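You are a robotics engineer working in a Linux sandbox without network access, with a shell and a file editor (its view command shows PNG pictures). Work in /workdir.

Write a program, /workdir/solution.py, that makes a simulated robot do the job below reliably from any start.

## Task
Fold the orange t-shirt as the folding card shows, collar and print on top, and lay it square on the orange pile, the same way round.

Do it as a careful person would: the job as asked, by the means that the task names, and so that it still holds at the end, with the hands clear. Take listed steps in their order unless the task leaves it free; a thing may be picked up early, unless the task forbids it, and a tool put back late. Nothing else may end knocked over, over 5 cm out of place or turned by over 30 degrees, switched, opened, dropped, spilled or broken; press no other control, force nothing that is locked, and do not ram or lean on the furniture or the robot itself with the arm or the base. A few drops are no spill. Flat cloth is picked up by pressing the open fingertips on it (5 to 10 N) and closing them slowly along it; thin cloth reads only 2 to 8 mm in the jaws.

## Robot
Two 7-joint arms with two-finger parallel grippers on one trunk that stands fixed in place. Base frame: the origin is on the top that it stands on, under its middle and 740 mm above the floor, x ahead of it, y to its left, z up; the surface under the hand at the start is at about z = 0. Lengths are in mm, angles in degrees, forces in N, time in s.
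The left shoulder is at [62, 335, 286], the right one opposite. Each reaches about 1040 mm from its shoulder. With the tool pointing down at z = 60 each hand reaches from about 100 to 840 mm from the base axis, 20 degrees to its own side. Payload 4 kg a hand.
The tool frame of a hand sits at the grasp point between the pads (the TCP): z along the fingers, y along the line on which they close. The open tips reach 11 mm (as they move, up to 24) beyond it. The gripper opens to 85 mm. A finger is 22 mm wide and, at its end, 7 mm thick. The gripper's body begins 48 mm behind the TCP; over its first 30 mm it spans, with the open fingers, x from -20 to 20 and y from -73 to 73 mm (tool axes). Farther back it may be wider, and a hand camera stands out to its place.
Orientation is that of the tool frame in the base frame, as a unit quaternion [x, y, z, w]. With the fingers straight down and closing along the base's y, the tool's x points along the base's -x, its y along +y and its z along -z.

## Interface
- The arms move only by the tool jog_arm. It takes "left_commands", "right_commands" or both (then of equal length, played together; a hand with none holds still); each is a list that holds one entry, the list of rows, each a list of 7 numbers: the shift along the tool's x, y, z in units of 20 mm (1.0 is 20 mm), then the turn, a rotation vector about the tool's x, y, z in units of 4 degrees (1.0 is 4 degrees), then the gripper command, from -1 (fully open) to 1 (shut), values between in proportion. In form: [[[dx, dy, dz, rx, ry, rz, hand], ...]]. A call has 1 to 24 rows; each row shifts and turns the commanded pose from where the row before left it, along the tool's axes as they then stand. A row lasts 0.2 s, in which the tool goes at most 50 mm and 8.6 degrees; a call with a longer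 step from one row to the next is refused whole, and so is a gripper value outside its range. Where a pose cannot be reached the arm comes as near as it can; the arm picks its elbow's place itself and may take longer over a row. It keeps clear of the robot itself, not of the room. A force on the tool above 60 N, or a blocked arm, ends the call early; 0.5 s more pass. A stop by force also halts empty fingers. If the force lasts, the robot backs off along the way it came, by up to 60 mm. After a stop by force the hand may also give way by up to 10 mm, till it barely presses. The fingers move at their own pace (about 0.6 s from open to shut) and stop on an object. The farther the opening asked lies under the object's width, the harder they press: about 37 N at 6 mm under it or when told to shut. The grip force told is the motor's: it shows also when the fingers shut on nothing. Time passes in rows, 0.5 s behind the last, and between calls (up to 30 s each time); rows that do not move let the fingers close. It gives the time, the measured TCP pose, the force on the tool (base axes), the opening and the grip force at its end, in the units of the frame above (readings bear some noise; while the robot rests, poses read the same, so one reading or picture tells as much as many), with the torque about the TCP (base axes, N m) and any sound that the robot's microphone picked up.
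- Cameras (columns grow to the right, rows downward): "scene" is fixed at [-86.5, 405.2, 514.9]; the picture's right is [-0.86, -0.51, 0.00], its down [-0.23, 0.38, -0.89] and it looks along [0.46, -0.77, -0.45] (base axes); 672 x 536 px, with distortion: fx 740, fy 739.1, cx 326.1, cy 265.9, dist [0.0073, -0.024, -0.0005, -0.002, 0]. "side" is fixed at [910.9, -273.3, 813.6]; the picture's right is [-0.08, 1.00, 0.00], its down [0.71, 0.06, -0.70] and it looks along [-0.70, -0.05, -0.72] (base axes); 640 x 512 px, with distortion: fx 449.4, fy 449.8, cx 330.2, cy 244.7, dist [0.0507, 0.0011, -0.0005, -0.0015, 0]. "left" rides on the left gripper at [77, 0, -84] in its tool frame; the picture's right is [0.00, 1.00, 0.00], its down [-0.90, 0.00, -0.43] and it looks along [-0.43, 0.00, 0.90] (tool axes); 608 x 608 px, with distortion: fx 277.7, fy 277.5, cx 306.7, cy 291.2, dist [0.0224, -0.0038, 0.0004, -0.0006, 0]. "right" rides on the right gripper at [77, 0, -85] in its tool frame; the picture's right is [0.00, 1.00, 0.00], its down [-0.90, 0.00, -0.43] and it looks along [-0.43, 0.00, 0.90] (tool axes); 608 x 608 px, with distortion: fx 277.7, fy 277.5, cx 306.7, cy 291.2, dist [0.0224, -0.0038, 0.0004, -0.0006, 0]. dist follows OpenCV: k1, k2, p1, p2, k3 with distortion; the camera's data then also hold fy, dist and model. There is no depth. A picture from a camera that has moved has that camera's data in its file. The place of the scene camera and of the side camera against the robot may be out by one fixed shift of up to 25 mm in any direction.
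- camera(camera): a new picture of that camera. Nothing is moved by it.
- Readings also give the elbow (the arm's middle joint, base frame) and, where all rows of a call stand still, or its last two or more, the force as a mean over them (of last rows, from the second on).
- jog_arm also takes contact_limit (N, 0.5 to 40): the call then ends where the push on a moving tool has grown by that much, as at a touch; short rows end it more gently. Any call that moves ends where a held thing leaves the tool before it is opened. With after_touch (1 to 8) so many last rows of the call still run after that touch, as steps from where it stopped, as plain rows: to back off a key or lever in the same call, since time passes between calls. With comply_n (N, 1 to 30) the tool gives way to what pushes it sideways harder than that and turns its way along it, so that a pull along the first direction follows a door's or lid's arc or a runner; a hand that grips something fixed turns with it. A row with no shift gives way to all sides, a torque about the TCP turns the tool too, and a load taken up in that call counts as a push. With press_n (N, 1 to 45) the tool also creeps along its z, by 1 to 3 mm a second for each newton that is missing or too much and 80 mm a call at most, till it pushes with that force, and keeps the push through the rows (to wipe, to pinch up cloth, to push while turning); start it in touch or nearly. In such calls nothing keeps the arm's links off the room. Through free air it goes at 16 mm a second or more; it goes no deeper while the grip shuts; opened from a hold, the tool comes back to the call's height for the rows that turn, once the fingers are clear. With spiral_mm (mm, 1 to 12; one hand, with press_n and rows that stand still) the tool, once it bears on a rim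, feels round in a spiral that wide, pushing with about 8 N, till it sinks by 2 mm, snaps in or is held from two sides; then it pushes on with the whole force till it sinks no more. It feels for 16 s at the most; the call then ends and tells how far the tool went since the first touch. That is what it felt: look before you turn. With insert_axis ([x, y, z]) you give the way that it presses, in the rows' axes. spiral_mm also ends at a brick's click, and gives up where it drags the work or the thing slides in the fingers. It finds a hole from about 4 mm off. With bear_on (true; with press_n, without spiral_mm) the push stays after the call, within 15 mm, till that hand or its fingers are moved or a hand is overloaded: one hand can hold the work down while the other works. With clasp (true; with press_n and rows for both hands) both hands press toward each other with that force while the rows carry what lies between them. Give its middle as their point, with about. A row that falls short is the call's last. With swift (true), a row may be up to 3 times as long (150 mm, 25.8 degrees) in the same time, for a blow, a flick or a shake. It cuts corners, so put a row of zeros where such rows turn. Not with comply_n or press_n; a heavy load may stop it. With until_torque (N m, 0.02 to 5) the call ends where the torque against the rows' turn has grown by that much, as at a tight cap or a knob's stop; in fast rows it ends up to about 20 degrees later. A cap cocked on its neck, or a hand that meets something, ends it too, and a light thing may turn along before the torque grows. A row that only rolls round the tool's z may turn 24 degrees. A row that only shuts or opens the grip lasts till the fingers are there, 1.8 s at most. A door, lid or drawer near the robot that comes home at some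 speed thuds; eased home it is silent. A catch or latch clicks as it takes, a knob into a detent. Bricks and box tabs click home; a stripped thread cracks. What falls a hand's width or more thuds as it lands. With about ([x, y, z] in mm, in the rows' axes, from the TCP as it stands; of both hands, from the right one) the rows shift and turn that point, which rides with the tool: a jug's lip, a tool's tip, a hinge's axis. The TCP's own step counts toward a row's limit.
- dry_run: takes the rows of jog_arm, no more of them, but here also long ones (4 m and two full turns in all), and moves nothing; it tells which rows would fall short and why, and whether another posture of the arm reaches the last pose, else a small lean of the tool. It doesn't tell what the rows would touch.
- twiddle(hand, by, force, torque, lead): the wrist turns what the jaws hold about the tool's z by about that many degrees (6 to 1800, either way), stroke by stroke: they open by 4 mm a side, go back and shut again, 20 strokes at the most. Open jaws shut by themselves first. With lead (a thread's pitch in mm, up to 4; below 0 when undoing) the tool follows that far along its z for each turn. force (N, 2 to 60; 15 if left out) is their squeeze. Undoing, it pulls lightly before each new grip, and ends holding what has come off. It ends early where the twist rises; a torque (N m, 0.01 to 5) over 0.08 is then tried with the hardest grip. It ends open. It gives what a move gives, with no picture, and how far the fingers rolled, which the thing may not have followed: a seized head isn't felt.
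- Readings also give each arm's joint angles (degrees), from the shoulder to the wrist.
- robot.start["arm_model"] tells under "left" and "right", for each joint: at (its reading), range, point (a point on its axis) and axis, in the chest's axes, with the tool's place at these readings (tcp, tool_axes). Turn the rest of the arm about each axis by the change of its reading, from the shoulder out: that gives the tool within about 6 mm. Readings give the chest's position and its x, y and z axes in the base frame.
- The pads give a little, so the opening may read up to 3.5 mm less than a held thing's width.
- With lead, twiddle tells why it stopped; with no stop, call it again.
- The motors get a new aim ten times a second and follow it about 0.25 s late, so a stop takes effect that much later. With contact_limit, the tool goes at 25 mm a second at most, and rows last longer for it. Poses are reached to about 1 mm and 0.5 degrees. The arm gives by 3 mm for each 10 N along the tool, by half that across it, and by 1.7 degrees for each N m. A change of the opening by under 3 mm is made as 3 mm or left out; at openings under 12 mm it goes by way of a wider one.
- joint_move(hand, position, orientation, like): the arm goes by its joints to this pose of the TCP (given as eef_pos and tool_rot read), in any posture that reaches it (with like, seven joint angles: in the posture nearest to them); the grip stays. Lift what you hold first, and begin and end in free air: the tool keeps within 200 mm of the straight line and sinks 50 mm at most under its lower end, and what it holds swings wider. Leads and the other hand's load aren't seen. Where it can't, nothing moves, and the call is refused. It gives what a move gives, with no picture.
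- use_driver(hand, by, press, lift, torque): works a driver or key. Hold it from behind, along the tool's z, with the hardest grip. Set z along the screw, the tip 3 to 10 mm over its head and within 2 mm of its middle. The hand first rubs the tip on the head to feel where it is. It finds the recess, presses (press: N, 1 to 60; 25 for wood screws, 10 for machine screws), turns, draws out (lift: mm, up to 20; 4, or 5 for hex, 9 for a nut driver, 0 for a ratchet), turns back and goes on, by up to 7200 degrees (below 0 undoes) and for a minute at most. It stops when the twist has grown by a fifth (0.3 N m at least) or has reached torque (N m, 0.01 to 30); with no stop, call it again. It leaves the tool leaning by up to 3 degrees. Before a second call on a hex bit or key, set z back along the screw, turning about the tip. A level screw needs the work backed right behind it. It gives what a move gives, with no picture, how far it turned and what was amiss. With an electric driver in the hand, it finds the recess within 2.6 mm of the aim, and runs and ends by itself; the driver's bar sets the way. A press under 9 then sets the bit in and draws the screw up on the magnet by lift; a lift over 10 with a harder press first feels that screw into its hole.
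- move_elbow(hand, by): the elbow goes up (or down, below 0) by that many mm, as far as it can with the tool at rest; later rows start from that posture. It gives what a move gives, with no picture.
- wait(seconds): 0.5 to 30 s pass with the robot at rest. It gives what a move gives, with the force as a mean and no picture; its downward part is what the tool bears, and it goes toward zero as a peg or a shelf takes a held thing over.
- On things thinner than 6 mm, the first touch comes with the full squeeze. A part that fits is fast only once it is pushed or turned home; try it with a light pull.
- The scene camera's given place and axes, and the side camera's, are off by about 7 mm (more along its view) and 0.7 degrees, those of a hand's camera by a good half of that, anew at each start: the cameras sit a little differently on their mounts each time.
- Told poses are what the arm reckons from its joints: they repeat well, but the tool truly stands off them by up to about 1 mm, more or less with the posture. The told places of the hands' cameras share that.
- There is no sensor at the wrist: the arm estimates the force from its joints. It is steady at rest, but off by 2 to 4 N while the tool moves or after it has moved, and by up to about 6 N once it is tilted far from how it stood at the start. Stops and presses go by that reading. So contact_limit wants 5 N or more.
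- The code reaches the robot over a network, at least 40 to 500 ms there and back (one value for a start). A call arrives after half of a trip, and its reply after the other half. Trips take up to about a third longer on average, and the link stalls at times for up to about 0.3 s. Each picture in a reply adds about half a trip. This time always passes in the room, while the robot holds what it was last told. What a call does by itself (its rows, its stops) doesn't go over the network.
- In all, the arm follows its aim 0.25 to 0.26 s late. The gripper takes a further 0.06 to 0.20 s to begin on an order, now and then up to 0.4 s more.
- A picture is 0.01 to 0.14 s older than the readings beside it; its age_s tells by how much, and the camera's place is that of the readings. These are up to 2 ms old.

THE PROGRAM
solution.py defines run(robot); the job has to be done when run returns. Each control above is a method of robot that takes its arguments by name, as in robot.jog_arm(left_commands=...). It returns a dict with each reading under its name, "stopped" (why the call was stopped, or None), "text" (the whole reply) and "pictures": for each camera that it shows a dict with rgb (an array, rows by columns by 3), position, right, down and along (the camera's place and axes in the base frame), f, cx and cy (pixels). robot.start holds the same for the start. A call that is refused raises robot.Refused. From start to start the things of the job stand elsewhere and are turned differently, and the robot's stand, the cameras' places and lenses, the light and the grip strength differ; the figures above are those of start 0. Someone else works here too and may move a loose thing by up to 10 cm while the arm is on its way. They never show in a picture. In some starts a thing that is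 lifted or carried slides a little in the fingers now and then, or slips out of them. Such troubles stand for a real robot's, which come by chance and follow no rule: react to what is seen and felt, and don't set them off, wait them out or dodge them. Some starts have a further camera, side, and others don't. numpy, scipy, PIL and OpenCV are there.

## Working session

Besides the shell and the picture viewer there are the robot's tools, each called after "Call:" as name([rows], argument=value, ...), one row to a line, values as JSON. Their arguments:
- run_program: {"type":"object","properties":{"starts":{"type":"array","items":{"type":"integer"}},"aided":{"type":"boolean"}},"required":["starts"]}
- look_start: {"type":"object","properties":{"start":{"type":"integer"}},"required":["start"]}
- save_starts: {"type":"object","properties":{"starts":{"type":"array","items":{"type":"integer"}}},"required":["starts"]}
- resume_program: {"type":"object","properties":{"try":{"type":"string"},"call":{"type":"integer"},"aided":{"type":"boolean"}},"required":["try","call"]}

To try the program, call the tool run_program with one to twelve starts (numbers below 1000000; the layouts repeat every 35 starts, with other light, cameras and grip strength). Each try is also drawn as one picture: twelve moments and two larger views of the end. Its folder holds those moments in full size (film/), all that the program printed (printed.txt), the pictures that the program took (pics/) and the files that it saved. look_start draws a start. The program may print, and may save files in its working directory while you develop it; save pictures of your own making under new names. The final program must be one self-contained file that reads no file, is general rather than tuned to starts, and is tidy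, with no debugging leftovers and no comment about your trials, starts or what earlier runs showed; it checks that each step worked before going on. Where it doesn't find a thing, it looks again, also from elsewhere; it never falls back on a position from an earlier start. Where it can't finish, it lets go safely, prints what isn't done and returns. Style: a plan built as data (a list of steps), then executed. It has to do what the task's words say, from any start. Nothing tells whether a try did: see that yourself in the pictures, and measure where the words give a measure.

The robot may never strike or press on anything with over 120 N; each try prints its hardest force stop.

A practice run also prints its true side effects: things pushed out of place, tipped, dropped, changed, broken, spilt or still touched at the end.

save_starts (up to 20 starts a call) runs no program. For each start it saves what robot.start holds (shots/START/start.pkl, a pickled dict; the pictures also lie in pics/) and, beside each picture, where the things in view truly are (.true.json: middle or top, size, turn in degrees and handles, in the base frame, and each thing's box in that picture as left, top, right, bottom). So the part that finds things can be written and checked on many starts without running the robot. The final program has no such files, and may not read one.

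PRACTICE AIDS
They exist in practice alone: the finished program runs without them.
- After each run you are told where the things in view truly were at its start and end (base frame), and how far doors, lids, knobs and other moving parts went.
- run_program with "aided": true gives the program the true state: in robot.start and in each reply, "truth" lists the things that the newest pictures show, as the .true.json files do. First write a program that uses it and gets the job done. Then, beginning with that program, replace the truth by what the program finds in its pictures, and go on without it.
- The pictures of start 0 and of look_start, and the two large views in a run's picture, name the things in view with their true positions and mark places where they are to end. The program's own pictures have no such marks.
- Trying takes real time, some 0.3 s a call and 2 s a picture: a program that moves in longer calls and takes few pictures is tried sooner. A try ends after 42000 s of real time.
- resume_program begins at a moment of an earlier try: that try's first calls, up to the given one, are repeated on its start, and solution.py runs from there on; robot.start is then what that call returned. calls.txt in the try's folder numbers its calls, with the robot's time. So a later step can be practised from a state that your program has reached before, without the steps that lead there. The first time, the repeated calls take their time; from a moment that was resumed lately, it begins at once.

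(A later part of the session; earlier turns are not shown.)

View /workdir/view/a.png

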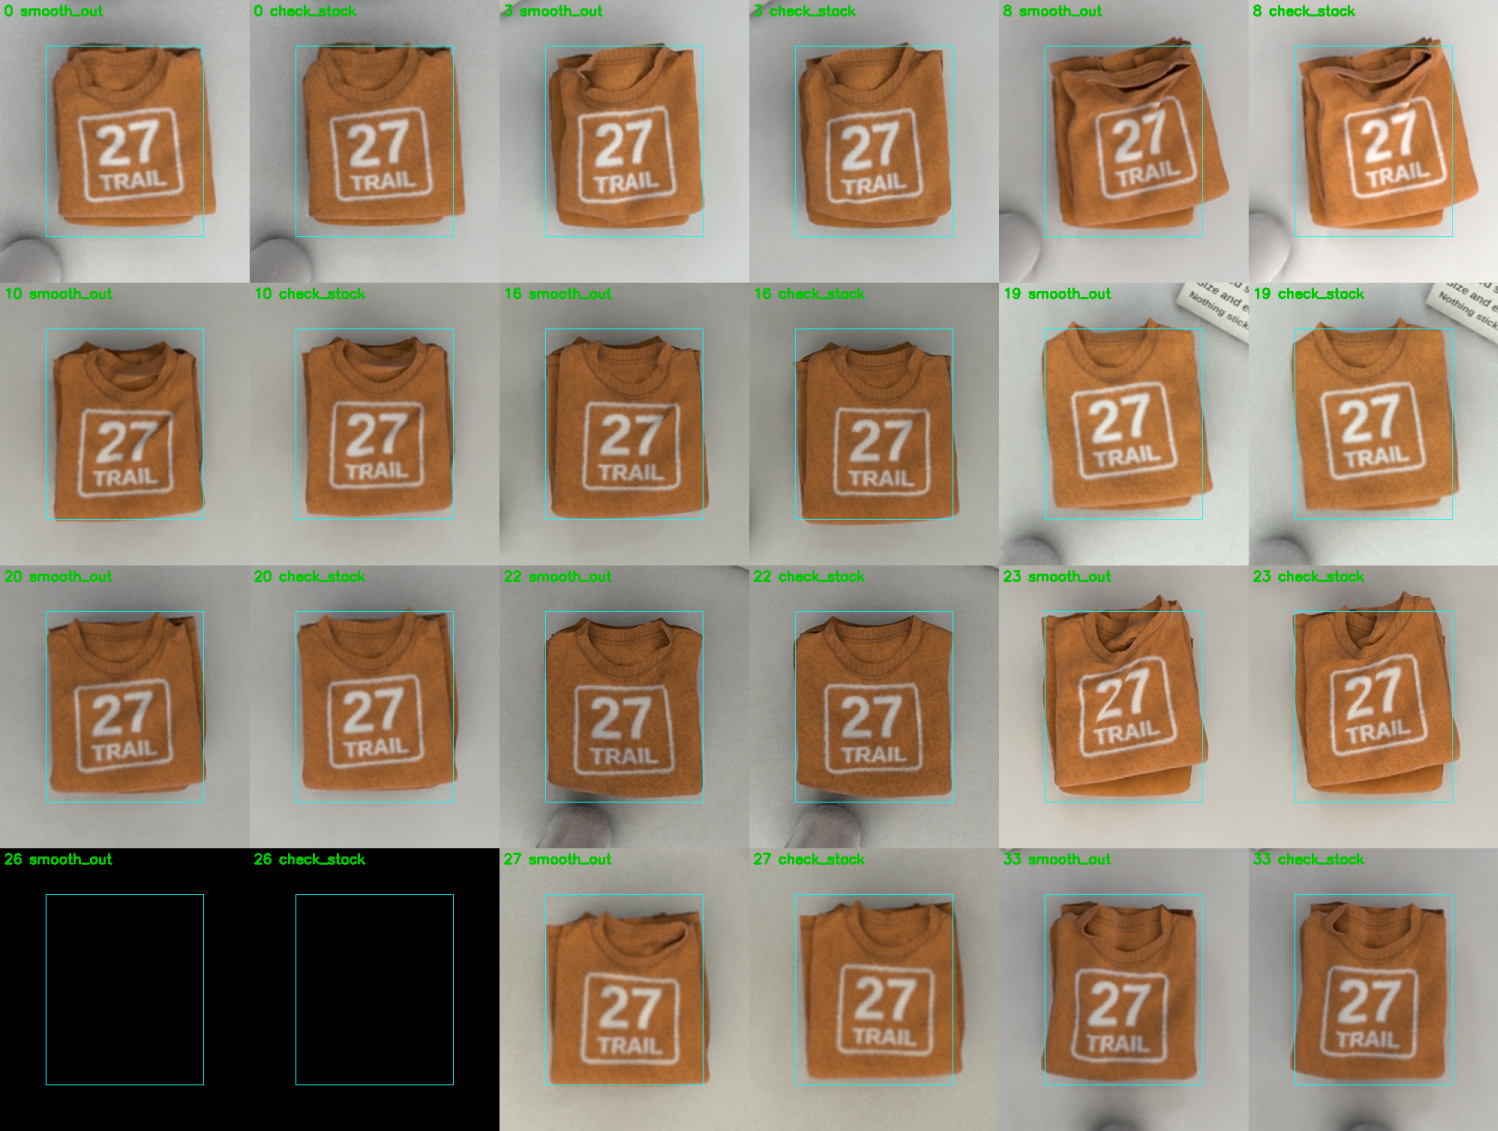

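```bash
cd /workdir; ls; ls src dev; wc -l src/*; grep -n "REFUSED\|Trouble\|TROUBLE" runs/019_start26/log.txt | head -30
```

```text
dev
pics
runs
shots
solution.py
src
start0
view
dev:
build.py
crop.py
dbg.py
e1.py
e2.py
e3.py
e4.py
e5.py
ed.py
ext.py
f1.py
geo.py
kin.py
last.py
layouts.py
lib.py
list.py
map.py
mk.py
mock.py
mockall.sh
mockx.py
o1.py
pics.py
res.py
room.py
sheet.py
sill.py
snaps.py
src_013
src_single
stage.py
t_cal.py
t_carry.py
t_far.py
t_map.py
t_pick.py
t_plan.py
t_two.py
t_vis.py
t_vis2.py
tops.py
tops2.py
wall.py
walls.pkl
x1.py
x2.py
x3.py
x4.py

src:
a_geometry.py
b_arms.py
c_vision.py
d_planning.py
e_strokes.py
f_body.py
g_job.py
h_run.py
  113 src/a_geometry.py
   84 src/b_arms.py
  239 src/c_vision.py
  142 src/d_planning.py
  175 src/e_strokes.py
  149 src/f_body.py
  404 src/g_job.py
   26 src/h_run.py
 1332 total
41:  TROUBLE the robot refused: it found no way there; nothing moved
42:REFUSED joint_move the robot refused: it found no way there; nothing moved
53:  TROUBLE the robot refused: it found no way there; nothing moved
54:REFUSED joint_move the robot refused: it found no way there; nothing moved
64:  TROUBLE the robot refused: it found no way there; nothing moved
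65:REFUSED joint_move the robot refused: it found no way there; nothing moved
```

```bash
cd /workdir; cat src/a_* src/b_*
```

```text
import copy
import itertools
import re
from dataclasses import dataclass, replace

import cv2
import numpy as np
from scipy import ndimage
from scipy.optimize import least_squares
from scipy.spatial import cKDTree
from scipy.spatial.transform import Rotation

HANDS = ("left", "right")
UP = np.array([0.0, 0.0, 1.0])


class Trouble(Exception):
    """A step could not be done."""


# ---------------------------------------------------------------- geometry

def unit(v):
    return np.asarray(v, float) / np.linalg.norm(v)


def heading(degrees):
    return np.array([np.cos(np.radians(degrees)), np.sin(np.radians(degrees)), 0.0])


def bearing(v):
    return float(np.degrees(np.arctan2(v[1], v[0])))


def wrap(degrees):
    return (degrees + 180.0) % 360.0 - 180.0


def turn(axis, degrees):
    return Rotation.from_rotvec(np.radians(degrees) * unit(axis)).as_matrix()


def flat(p):
    return np.array([p[0], p[1], 0.0])


@dataclass
class Frame:
    """Axes on the table: u toward the collar, v to the left of that."""
    origin: np.ndarray
    yaw: float

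    @property
    def u(self):
        return heading(self.yaw)

    @property
    def v(self):
        return heading(self.yaw + 90)

    def at(self, u, v, z=0.0):
        return self.origin + u * self.u + v * self.v + z * UP

    def local(self, points):
        return (np.asarray(points) - self.origin) @ np.stack([self.u, self.v], 1)

    def toward(self, other, share):
        return Frame(self.origin + share * (other.origin - self.origin), self.yaw + share * (other.yaw - self.yaw))


def carried(points, frame, places):
    """Where the points would lie if the frame were taken to each of the places (other frames)."""
    local = frame.local(points)
    origins, axes = np.array([place.origin for place in places]), np.array([[place.u, place.v] for place in places])
    return origins[:, None] + local @ axes + points[:, 2:] * UP


@dataclass
class Pose:
    """The tool's place and axes, and the opening of its jaws."""
    p: np.ndarray
    R: np.ndarray
    gap: float

    def raised(self, dz):
        return replace(self, p=self.p + dz * UP)


def finger_reach(gap):
    """How far the fingertips stand beyond the TCP at this opening."""
    return np.sqrt(57.15 ** 2 - (gap / 2 - 5.7) ** 2) - 32.85


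def tips_at(point, R, gap):
    """The pose with the middle of the fingertips over the point and their lowest corner at its height."""
    low = 11 * abs(R[2, 0]) + (gap / 2 + 7) * abs(R[2, 1])
    return Pose(point + low * UP - finger_reach(gap) * R[:, 2], R, gap)


def upright(closing):
    """The tool's axes with the fingers straight down and closing along this line."""
    return np.stack([np.cross(closing, -UP), closing, -UP], 1)


def between(a, b, share):
    spin = Rotation.from_matrix(a.R.T @ b.R).as_rotvec()
    return Pose(a.p + share * (b.p - a.p), a.R @ Rotation.from_rotvec(share * spin).as_matrix(),
                a.gap + share * (b.gap - a.gap))


def rows_needed(a, b, step=48.0):
    angle = np.degrees(Rotation.from_matrix(a.R.T @ b.R).magnitude())
    return max(1, int(np.ceil(np.linalg.norm(b.p - a.p) / step)), int(np.ceil(angle / 8.4)))


# ---------------------------------------------------------------- the arms' shape and room

TOOL_BALLS = np.array([  # x, y, z in the tool's frame, radius
    [0, 0, -60, 30], [0, 0, -95, 40], [0, 0, -140, 42], [0, 0, -190, 42], [0, 0, -245, 42],
    [77, 0, -88, 24], [55, 22, -165, 30], [55, -22, -165, 30], [-38, 0, -112, 22]], float)
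ARM_BALLS = [  # from joint, to joint, share of the way, radius
    (1, 3, 0.22, 52), (1, 3, 0.4, 50), (1, 3, 0.6, 50), (1, 3, 0.8, 52), (1, 3, 1.0, 68),
    (3, 5, 0.25, 50), (3, 5, 0.5, 44), (3, 5, 0.75, 44), (3, 5, 1.0, 54)]
FINGER_BALLS = [(4, 4, 13), (6, -20, 16), (28, -52, 20)]  # beyond the jaw's face, along the tool, radius
RADII = np.array([b[3] for b in ARM_BALLS] + list(TOOL_BALLS[:, 3]) + [b[2] for b in FINGER_BALLS] * 2)
ON_HAND = np.arange(len(RADII)) >= len(ARM_BALLS)
MAST_BALLS = np.array([[-0.24 * k, 0, 120 + k, 22] for k in range(0, 900, 30)]
                      + [[x, 0, 105, 28] for x in (-75, -40, 0, 28, 52)] + [[0, 0, 25, 52], [0, 0, 65, 42]], float)


def gaps(centres, radii, others, other_radii):
    """The least room between two sets of balls; leading axes are broadcast."""
    squares = ((centres ** 2).sum(-1)[..., :, None] + (others ** 2).sum(-1)[..., None, :]
               - 2 * centres @ np.swapaxes(others, -1, -2))
    return (np.sqrt(np.maximum(squares, 0)) - radii[:, None] - other_radii).min((-1, -2))


class Arm:
    """Kinematics of one arm, for many postures at a time."""

    def __init__(self, start, hand):
        model = start["arm_model"][hand]
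        chest, origin = np.array(start["chest axes"]).T, np.array(start["chest position"])
        self.zero = np.array(model["at"], float)
        self.limits = np.array(model["range"], float)
        self.axes = np.array([unit(chest @ a) for a in model["axis"]])
        self.points = np.array(model["point"]) @ chest.T + origin
        self.tcp = chest @ model["tcp"] + origin
        self.tool = chest @ np.array(model["tool_axes"]).T
        foot, shoulder = self.points[0], self.points[1]
        self.column = np.array([[*foot[:2], z, 50] for z in range(20, 260, 45)] + [[*foot[:2], shoulder[2], 68]])

    def chain(self, q):
        """Tool place and axes, joint axes and joint points of the postures q."""
        R, t = np.broadcast_to(np.eye(3), (len(q), 3, 3)), np.zeros((len(q), 3))
        axes, points = [], []
        for axis, point, angle in zip(self.axes, self.points, np.radians(q - self.zero).T):
            axes.append(R @ axis)
            points.append(R @ point + t)
            K = np.cross(np.eye(3), axis)
            R = R @ (np.eye(3) + np.sin(angle)[:, None, None] * K + (1 - np.cos(angle))[:, None, None] * (K @ K))
            t = points[-1] - R @ point
        return R @ self.tcp + t, R @ self.tool, np.stack(axes, 1), np.stack(points, 1)

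    def track(self, q, p, R, rounds):
        """Goes to the poses by the least joint motion, as the arm itself does. Also tells the miss."""
        for _ in range(rounds):
            at, axes_now, axes, points = self.chain(q)
            miss = np.hstack([(p - at) / 300, Rotation.from_matrix(R @ axes_now.transpose(0, 2, 1)).as_rotvec()])
            J = np.concatenate([np.cross(axes, at[:, None] - points) / 300, axes], 2)
            step = (J @ np.linalg.solve(J.transpose(0, 2, 1) @ J + 1e-4 * np.eye(6), miss[..., None]))[..., 0]
            q = q + np.degrees(step / np.maximum(1, np.abs(step).max(1, keepdims=True) / 0.5))
        return q, 300 * np.linalg.norm(miss, axis=1)

    def postures(self, pose):
        """Elbow-up postures that reach the pose, with the elbow swung out or in by different amounts."""
        wrist = pose.p - 309 * pose.R[:, 2] - self.points[1]
        aim = bearing(wrist) * self.axes[0, 2]
        q = np.array([[aim + 0.6 * swing, 45, swing, 95, -0.6 * swing, 55, 0] for swing in range(-100, 81, 20)], float)
        axes_now = self.chain(q)[1]
        twist = np.arctan2(axes_now[:, :, 1] @ pose.R[:, 0], axes_now[:, :, 0] @ pose.R[:, 0])
        q[:, 6] = np.degrees(twist) * np.sign(self.axes[6] @ self.tool[:, 2])
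        return q

    def slack(self, q):
        """Degrees to the nearest joint stop; a nearly straight elbow counts as one."""
        room = np.minimum(q - self.limits[:, 0], self.limits[:, 1] - q).min(-1)
        return np.minimum(room, (q[..., 3] - 20) / 2)

    def balls(self, q, gap):
        p, R, _, points = self.chain(q)
        links = np.stack([points[:, a] + s * (points[:, b] - points[:, a]) for a, b, s, _ in ARM_BALLS], 1)
        local = np.zeros((len(q), ON_HAND.sum(), 3))
        local[:, :len(TOOL_BALLS)] = TOOL_BALLS[:, :3]
        for k, (side, (out, along, _)) in enumerate(itertools.product((1, -1), FINGER_BALLS), len(TOOL_BALLS)):
            local[:, k, 1], local[:, k, 2] = side * (out + gap * (0.3 if out > 20 else 0.5)), along
        return np.concatenate([links, p[:, None] + local @ R.transpose(0, 2, 1)], 1)
```

```bash
cd /workdir; cat src/c_* src/d_*
```

```text
# ---------------------------------------------------------------- seeing

def level_grid(centre, z, reach, cell):
    ticks = np.arange(-reach, reach, cell)
    return flat(centre) + np.stack([*np.meshgrid(ticks, ticks, indexing="ij"), np.full((len(ticks),) * 2, z)], -1)


class View:
    """One picture, read as a map of where orange cloth is; the balls are parts of the robot that hide things."""

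    def __init__(self, picture, balls):
        self.eye = np.array(picture["position"], float)
        self.axes = np.array([picture[k] for k in ("right", "down", "along")], float)
        self.focal = np.array([picture["f"], picture.get("fy", picture["f"])], float)
        self.middle = np.array([picture["cx"], picture["cy"]], float)
        self.lens = np.array(picture.get("dist", np.zeros(5)), float)
        rgb = cv2.GaussianBlur(np.asarray(picture["rgb"], np.float32), (0, 0), 0.7) + 1
        bright = rgb.min(2)
        rgb /= np.median(rgb[bright >= np.percentile(bright, 70)], 0)
        self.warmth = (rgb[..., 0] - rgb[..., 1]) / (rgb[..., 0] + rgb[..., 1] + 0.1)
        self.pale = rgb[..., 2] / rgb[..., 0]
        self.light = rgb.min(2)
        rows, columns = np.indices(bright.shape)
        rays = np.dstack([(columns - self.middle[0]) / self.focal[0], (rows - self.middle[1]) / self.focal[1],
                          np.ones(bright.shape)]).astype(np.float32)
        rays /= np.linalg.norm(rays, axis=2, keepdims=True)
        self.clear = np.ones(bright.shape, np.float32)
        for centre, radius in zip((balls[:, :3] - self.eye) @ self.axes.T, balls[:, 3]):
            if centre @ centre > (radius + 20) ** 2:
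                self.clear[rays @ centre.astype(np.float32) > np.sqrt(centre @ centre - radius ** 2)] = 0

    def remounted(self, fix):
        """The same view with its camera shifted (mm) and turned (degrees) along and about its own axes."""
        view = copy.copy(self)
        view.eye = self.eye + fix[:3] @ self.axes
        view.axes = Rotation.from_rotvec(np.radians(fix[3:])).as_matrix() @ self.axes
        return view

    def pixels(self, points):
        seen = (points - self.eye) @ self.axes.T
        x, y = (seen[..., k] / np.maximum(seen[..., 2], 1.0) for k in (0, 1))
        k1, k2, p1, p2, k3 = self.lens
        r2 = np.minimum(x * x + y * y, 3.0)
        swell = 1 + k1 * r2 + k2 * r2 ** 2 + k3 * r2 ** 3
        bent = np.stack([x * swell + 2 * p1 * x * y + p2 * (r2 + 2 * x * x),
                         y * swell + 2 * p2 * x * y + p1 * (r2 + 2 * y * y)], -1)
        return np.where(seen[..., 2:] > 1, bent * self.focal + self.middle, -1e4).astype(np.float32)

    def sample(self, grid, *layers):
        pixels = self.pixels(grid)
        return [cv2.remap(layer, pixels, None, cv2.INTER_LINEAR) for layer in layers]

    def onto(self, points, z):
        """Slides points along their lines of sight to the height z."""
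        return self.eye + (points - self.eye) * (z - self.eye[2]) / (points[..., 2:] - self.eye[2])

    def contradiction(self, rim):
        """How much of what is seen steeply beside this rim is bare on its inside or orange on its outside."""
        cell, z = 4.0, rim[:, 2].mean()
        grid = level_grid(self.eye, z, 0.9 * (self.eye[2] - z), cell)
        corners = np.rint((rim - grid[0, 0])[:, 1::-1] / cell).astype(np.int32)
        inside = cv2.fillPoly(np.zeros(grid.shape[:2], np.uint8), [corners], 1)
        depth = cell * (ndimage.distance_transform_edt(inside) - ndimage.distance_transform_edt(1 - inside))
        warmth, clear = self.sample(grid, self.warmth, self.clear)
        telling = ndimage.binary_erosion(clear > 0.5, iterations=2) & (np.abs(np.abs(depth) - 24) < 10)
        return ((warmth > 0.13) != (depth > 0))[telling].sum() / max(telling.sum(), 150)

    def patches(self, centre, z, reach, cell):
        """The orange things round the centre, taken as lying at the height z; the largest first."""
        grid = level_grid(centre, z, reach, cell)
        warmth, pale, clear = self.sample(grid, self.warmth, self.pale, self.clear)
        hidden = ndimage.binary_dilation(clear < 0.5, iterations=2, border_value=1)
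        cloth = ndimage.binary_opening((warmth > 0.13) & (clear >= 0.5), iterations=2)
        labels, count = ndimage.label(cloth)
        found = []
        for label in np.flatnonzero(np.bincount(labels.ravel())[1:] * cell ** 2 > 9000) + 1:
            own = labels == label
            if np.median(warmth[own]) < 0.19:
                continue
            whole = ndimage.binary_fill_holes(own)
            rim = max(cv2.findContours(whole.astype(np.uint8), cv2.RETR_EXTERNAL, cv2.CHAIN_APPROX_NONE)[0], key=len)[:, 0]
            white = ndimage.binary_erosion(whole, iterations=int(8 / cell)) & (pale > 0.7)
            found.append(Patch(grid[rim[:, 1], rim[:, 0]], grid[whole], grid[white], cell, (own & hidden).sum() * cell > 50))
        return sorted(found, key=lambda patch: -patch.area)


@dataclass
class Patch:
    """An orange thing seen from above: its rim, the cells inside it and those with white print."""
    rim: np.ndarray
    cells: np.ndarray
    white: np.ndarray
    cell: float
    cut: bool

    @property
    def area(self):
        return len(self.cells) * self.cell ** 2

    @property
    def print_area(self):
        return len(self.white) * self.cell ** 2

    @property
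    def printed(self):
        return self.print_area > 1200

    @property
    def centre(self):
        return flat(self.cells.mean(0))

    def seen_at(self, view, z):
        """The same patch of that view, taken as lying at another height."""
        scale = (z - view.eye[2]) / (self.rim[0, 2] - view.eye[2])
        return Patch(*(view.onto(points, z) for points in (self.rim, self.cells, self.white)), self.cell * scale, self.cut)

    def squared(self, near=None):
        """The heading of the straight edges, out of the four the one nearest to the given heading."""
        chords = np.roll(self.rim, -int(30 / self.cell), 0) - self.rim
        angles = np.degrees(np.arctan2(chords[:, 1], chords[:, 0]))
        offsets = lambda yaw: (angles - yaw + 45) % 90 - 45
        yaw = max(np.arange(90.0), key=lambda yaw: np.exp(-(offsets(yaw) / 5) ** 2).sum())
        for _ in range(8):
            yaw += np.average(offsets(yaw), weights=np.exp(-(offsets(yaw) / 6) ** 2))
        return yaw if near is None else near + (yaw - near + 45) % 90 - 45

    def edge(self, frame, axis, sign, low, high):
        """Where the rim lies along u (axis 0) or v (axis 1), on one side, every 4 mm of a stretch of the other axis."""
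        local = frame.local(self.rim)
        bands = (np.abs(local[:, 1 - axis] - place) <= 2 for place in np.arange(low, high + 1, 4.0))
        places = [sign * (sign * local[band, axis]).max() for band in bands if band.any()]
        if not places:
            raise Trouble("the shirt does not lie in the expected shape")
        return np.array(places)

    def outermost(self, frame, way):
        """The point of the rim, as (u, v), that lies farthest this way."""
        local = frame.local(self.rim)
        far = local @ way
        return local[far > far.max() - 1.5].mean(0)

    def rectangle(self, near=None):
        """A frame in the middle of a folded shirt, with its length and width."""
        frame = Frame(self.centre, self.squared(near))
        left, right = (np.median(self.edge(frame, 1, sign, -70, 70)) for sign in (1, -1))
        frame = Frame(frame.at(0, (left + right) / 2), frame.yaw)
        fold = np.median(self.edge(frame, 0, -1, -60, 60))
        collar = np.mean([self.edge(frame, 0, 1, *sorted((20 * sign, 80 * sign))).max() for sign in (1, -1)])
        return Frame(frame.at((fold + collar) / 2, 0), frame.yaw), collar - fold, left - right

    def print_heading(self):
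        """Of a folded shirt: the way from its print toward its collar."""
        return bearing(self.centre - self.white.mean(0))

    def print_skew(self, frame):
        """By how many degrees the print's border is turned against the frame."""
        return (cv2.minAreaRect(frame.local(self.white).astype(np.float32))[2] + 45) % 90 - 45

    def collar_heading(self):
        """Of a spread shirt: the way toward its wide end."""
        def widening(yaw):
            u, v = Frame(self.centre, yaw).local(self.cells).T
            return np.mean(u * v * v)
        return wrap(max(self.squared() + 90 * np.arange(4), key=widening))


def fit_mount(views, rims, z):
    """The fix of a hand camera's mount under which the rims that it saw of one flat thing agree, and the misfit left."""
    rays = [(rim - view.eye) @ view.axes.T for view, rim in zip(views, rims)]

    def outlines(fix):
        return [view.onto(view.eye + ray @ view.axes, z)[:, :2] for view, ray in zip((v.remounted(fix) for v in views), rays)]

    fix = np.zeros(6)
    for _ in range(6):
        lines, matches = outlines(fix), []
        for a, b in itertools.combinations(range(len(views)), 2):
            nearest = cKDTree(lines[b]).query(lines[a][::6])[1]
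            along = (np.roll(lines[b], -5, 0) - np.roll(lines[b], 5, 0))[nearest]
            matches.append((a, b, nearest, along[:, ::-1] * [1, -1] / np.maximum(np.linalg.norm(along, axis=1), 1)[:, None]))

        def misfit(fix):
            lines = outlines(fix)
            return np.concatenate([((lines[a][::6] - lines[b][nearest]) * normals).sum(1) for a, b, nearest, normals in matches])

        fix = least_squares(lambda fix: np.r_[misfit(fix) / 2, fix / [3, 3, 3, 0.4, 0.4, 0.4]], fix, loss="soft_l1").x
    return fix, np.abs(misfit(fix)).mean()


class TableMap:
    """What the pictures have shown of the top: where it is free, and where lettered things such as the card stand."""
    CELL, CORNER = 5.0, np.array([-200.0, -850.0])

    def __init__(self):
        cells = np.stack(np.indices((250, 320)), -1) * self.CELL + self.CORNER
        self.grid = np.dstack([cells, np.zeros(cells.shape[:2])])
        self.free = np.zeros(cells.shape[:2], bool)
        self.lettered, self.seen = np.zeros_like(self.free), np.zeros_like(self.free)
        self.away, self.depth = heading(0), np.inf  # across the far edge, and how far off that lies
        self.to_edge = self.to_standing = np.full(self.free.shape, 1000.0)

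    def add(self, view):
        ground = cv2.morphologyEx(view.light, cv2.MORPH_CLOSE, np.ones((7, 7)))
        ink = cv2.blur(((view.light < 0.8 * ground) & (ground > 0.5)).astype(np.float32), (5, 5))
        warmth, light, ink, clear = view.sample(self.grid, view.warmth, view.light, ink, view.clear)
        clear = ndimage.binary_erosion(clear > 0.5, iterations=2)
        cloth = ndimage.binary_dilation(ndimage.binary_fill_holes(warmth > 0.2), iterations=4)
        letters = ndimage.binary_closing((ink > 0.1) & clear & ~cloth, np.ones((4, 4)))
        letters = ndimage.binary_dilation(ndimage.binary_opening(letters, np.ones((4, 4))), np.ones((7, 7)))
        bare = ndimage.binary_opening((light > 0.45) & (np.abs(warmth) < 0.03) & ~letters, np.ones((7, 7)))
        self.free |= clear & (bare | cloth) & ~letters
        self.lettered |= letters
        self.seen |= clear
        standing = ndimage.binary_opening(self.lettered & ~self.free, np.ones((3, 3)))
        self.to_edge = ndimage.distance_transform_edt(ndimage.binary_closing(self.free, iterations=2)) * self.CELL
        if standing.any():
            blank_rims = (depth * self.away + side * np.cross(UP, self.away) for depth in (0, 35, 70) for side in (-30, 0, 30))
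            leaning = sum(ndimage.shift(standing, way[:2] / self.CELL, order=0) for way in blank_rims)
            self.to_standing = ndimage.distance_transform_edt(leaning == 0) * self.CELL
            self.to_edge[leaning > 0] = 0

    def find_far_edge(self, frame):
        """The longest straight end of the free top ahead of the frame."""
        labels = ndimage.label(self.free)[0]
        top = labels == self.read(labels, frame.origin)
        ends = self.grid[top & ndimage.binary_dilation(self.seen & ~self.free & ~self.lettered)]
        lines = []
        for way in map(heading, frame.yaw + np.arange(-35, 36)):
            counts, depths = np.histogram(ends @ way, frame.origin @ way + np.arange(150, 700, self.CELL))
            counts = np.convolve(counts, [1, 1, 1], "same")
            lines.append((counts.max(), way, depths[counts.argmax()]))
        count, way, depth = max(lines, key=lambda line: line[0])
        self.away, self.depth = (way, depth) if count * self.CELL > 250 else (frame.u, np.inf)

    def read(self, layer, points):
        index = np.clip(np.rint((points[..., :2] - self.CORNER) / self.CELL).astype(int), 0, np.array(layer.shape) - 1)
        return layer[index[..., 0], index[..., 1]]


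# ---------------------------------------------------------------- choosing postures

STANDING_HEIGHT = 275.0
OVERHANG = 75.0  # of an arm beyond the top's far edge
WRIST_TO_TCP = 309.0


@dataclass
class Stroke:
    """One way for a hand to do something: named runs of poses, and what speaks against this way."""
    cost: float
    phases: dict
    tilt: tuple = None
    posture: np.ndarray = None
    balls: np.ndarray = None

    @property
    def poses(self):
        return [pose for run in self.phases.values() for pose in run]


def crowding(room, wanted):
    return np.where(room < -4, np.inf, (np.maximum(wanted - room, 0) / 10) ** 2)


class Planner:
    """Picks strokes and postures that keep off the joint stops, the robot and what stands on the table."""

    def __init__(self, start):
        self.arms = {hand: Arm(start, hand) for hand in HANDS}
        self.pile = None
        self.table = TableMap()
        self.random = np.random.default_rng(0)
        self.doubt = 0.0  # blurs the costs after a mishap, so that another way gets its turn

    def room(self, hand, balls, floor=None):
        """Free millimetres round an arm. The fingers may touch the table and the pile unless a floor is given."""
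        other = self.arms[HANDS[hand == "left"]]
        fixed, own = np.vstack([MAST_BALLS, other.column]), self.arms[hand].column
        rooms = [gaps(balls, RADII, fixed[:, :3], fixed[:, 3]),
                 gaps(balls[..., ON_HAND, :], RADII[ON_HAND], own[:, :3], own[:, 3])]
        counted = RADII > (16 if floor is None else 0)
        centres, radii = balls[..., counted, :], RADII[counted]
        rooms.append((centres[..., 2] - radii).min(-1) + (20 if floor is None else -floor))
        if self.pile:
            beyond = np.concatenate([np.abs(self.pile.frame.local(centres)) - self.pile.size / 2 - 8,
                                     centres[..., 2:] - self.pile.top + (15 if floor is None else -30)], -1)
            rooms.append((np.linalg.norm(np.maximum(beyond, 0), axis=-1) - radii).min(-1))
        aside = self.table.read(self.table.to_standing, centres) + np.clip(centres[..., 2], 0, 200) / 5
        rooms.append((np.hypot(aside, np.maximum(centres[..., 2] - STANDING_HEIGHT, 0)) - radii).min(-1))
        rooms.append((self.table.depth + OVERHANG - centres @ self.table.away - radii).min(-1))
        return np.min(rooms, 0)

    def rate(self, hand, strokes, now):
        """The strokes that the hand can do, each in every fit posture, the best first."""
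        if not strokes:
            return []
        arm = self.arms[hand]
        seeds = [arm.postures(stroke.poses[0]) for stroke in strokes]
        index = np.repeat(np.arange(len(strokes)), len(seeds[0]))
        places, axes, openings = (np.array([[getattr(pose, name) for pose in stroke.poses] for stroke in strokes])[index]
                                  for name in ("p", "R", "gap"))
        q = wrap(arm.track(np.vstack(seeds), places[:, 0], axes[:, 0], 12)[0])
        first, balls, least = q, np.zeros((*openings.shape, len(RADII), 3)), np.full((2, len(q)), np.inf)
        alive = np.arange(len(q))
        for k in range(places.shape[1]):
            q, miss = arm.track(q, places[alive, k], axes[alive, k], 3)
            balls[alive, k] = arm.balls(q, openings[alive, k])
            least[:, alive] = np.minimum(least[:, alive], [self.room(hand, balls[alive, k]), arm.slack(q)])
            fit = (miss < 3) & (least[0, alive] > -4) & (least[1, alive] > 2)
            alive, q = alive[fit], q[fit]
            if not len(alive):
                return []
        costs = (crowding(least[0], 22) + crowding(2.5 * least[1], 28) + np.abs(first - now).sum(1) / 800
                 + (np.maximum(560 - balls[:, :, 4, 2].mean(1), 0) / 150) ** 2
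                 + self.random.uniform(0, self.doubt, len(first)))
        rated = [replace(strokes[index[k]], cost=strokes[index[k]].cost + costs[k], posture=first[k], balls=balls[k])
                 for k in alive]
        return sorted(rated, key=lambda stroke: stroke.cost)

    def choose(self, alternatives, now):
        """Each alternative lists strokes for both hands; gives the cost and the best pair that keeps apart."""
        best = (np.inf, None)
        for strokes in alternatives:
            rated = {}
            for hand in HANDS:
                rated[hand] = self.rate(hand, strokes[hand], now[hand])[:70]
                if not rated[hand] or rated[hand][0].cost > best[0]:
                    break
            else:
                rights = np.array([stroke.balls[::2] for stroke in rated["right"]])
                for left in rated["left"]:
                    if left.cost + rated["right"][0].cost < best[0]:
                        apart = gaps(left.balls[::2], RADII, rights, RADII).min(1)
                        costs = left.cost + crowding(apart, 14) + [stroke.cost for stroke in rated["right"]]
                        if costs.min() < best[0]:
                            best = (costs.min(), {"left": left, "right": rated["right"][costs.argmin()]})
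        return best

    def unease(self, alternatives, frame, places):
        """A quick guess at how awkward the strokes would be with the frame moved to each of the places."""
        def of_hand(hand, stroke):
            tools = np.array([pose.p for pose in stroke.poses if pose.p[2] < 60])
            wrists = np.array([pose.p - WRIST_TO_TCP * pose.R[:, 2] for pose in stroke.poses if pose.p[2] < 60])
            reach = np.linalg.norm(carried(wrists, frame, places) - self.arms[hand].points[1], axis=2)
            off_mast = np.linalg.norm(carried(tools, frame, places)[..., :2] - [30, 0], axis=2)
            return sum((np.maximum(short, 0).max(1) / 35) ** 2 for short in (285 - reach, reach - 670, 1.5 * (150 - off_mast)))
        return np.min([sum(of_hand(hand, strokes[0]) for hand, strokes in alternative.items())
                       for alternative in alternatives], 0)

    def route(self, hand, start, goal, other, gap):
        """Postures to go through, by the joints, past the other arm's balls; None if there is no way."""
        arm, shares = self.arms[hand], np.linspace(0, 1, 17)[:, None]

        def rooms(q):
            balls = arm.balls(q, gap)
            return np.stack([self.room(hand, balls), self.room(hand, balls, floor=70), gaps(balls, RADII, other, RADII) - 5], 1)

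        def is_free(a, b):
            q = (a[:, None] + shares * (b - a)[:, None]).reshape(-1, 7)
            tool = arm.chain(q)[0].reshape(len(a), -1, 3)
            line = tool[:, :1] + shares * (tool[:, -1:] - tool[:, :1])
            strays = np.linalg.norm(tool - line, axis=2).max(1) > 170
            sinks = tool[..., 2].min(1) < line[..., 2].min(1) - 35
            return (rooms(q) >= wanted).reshape(len(a), -1).all(1) & ~strays & ~sinks

        at_start, at_goal = rooms(np.array([start, goal]))
        if at_goal[2] < -10:
            return None
        wanted = np.minimum(np.minimum(at_start, at_goal) - 3, 15)
        if is_free(start[None], goal[None])[0]:
            return [goal]
        for spread in (0.6, 1.0, 1.5):
            vias = start + self.random.uniform(0, 1, (120, 1)) * (goal - start)
            vias += spread * self.random.normal(0, [20, 18, 15, 18, 12, 18, 25], vias.shape)
            vias = vias[arm.slack(vias) > 5]
            vias = vias[is_free(np.tile(start, (len(vias), 1)), vias) & is_free(vias, np.tile(goal, (len(vias), 1)))]
            if len(vias):
                return [min(vias, key=lambda q: np.linalg.norm(q - start) + np.linalg.norm(q - goal)), goal]
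        return None
```

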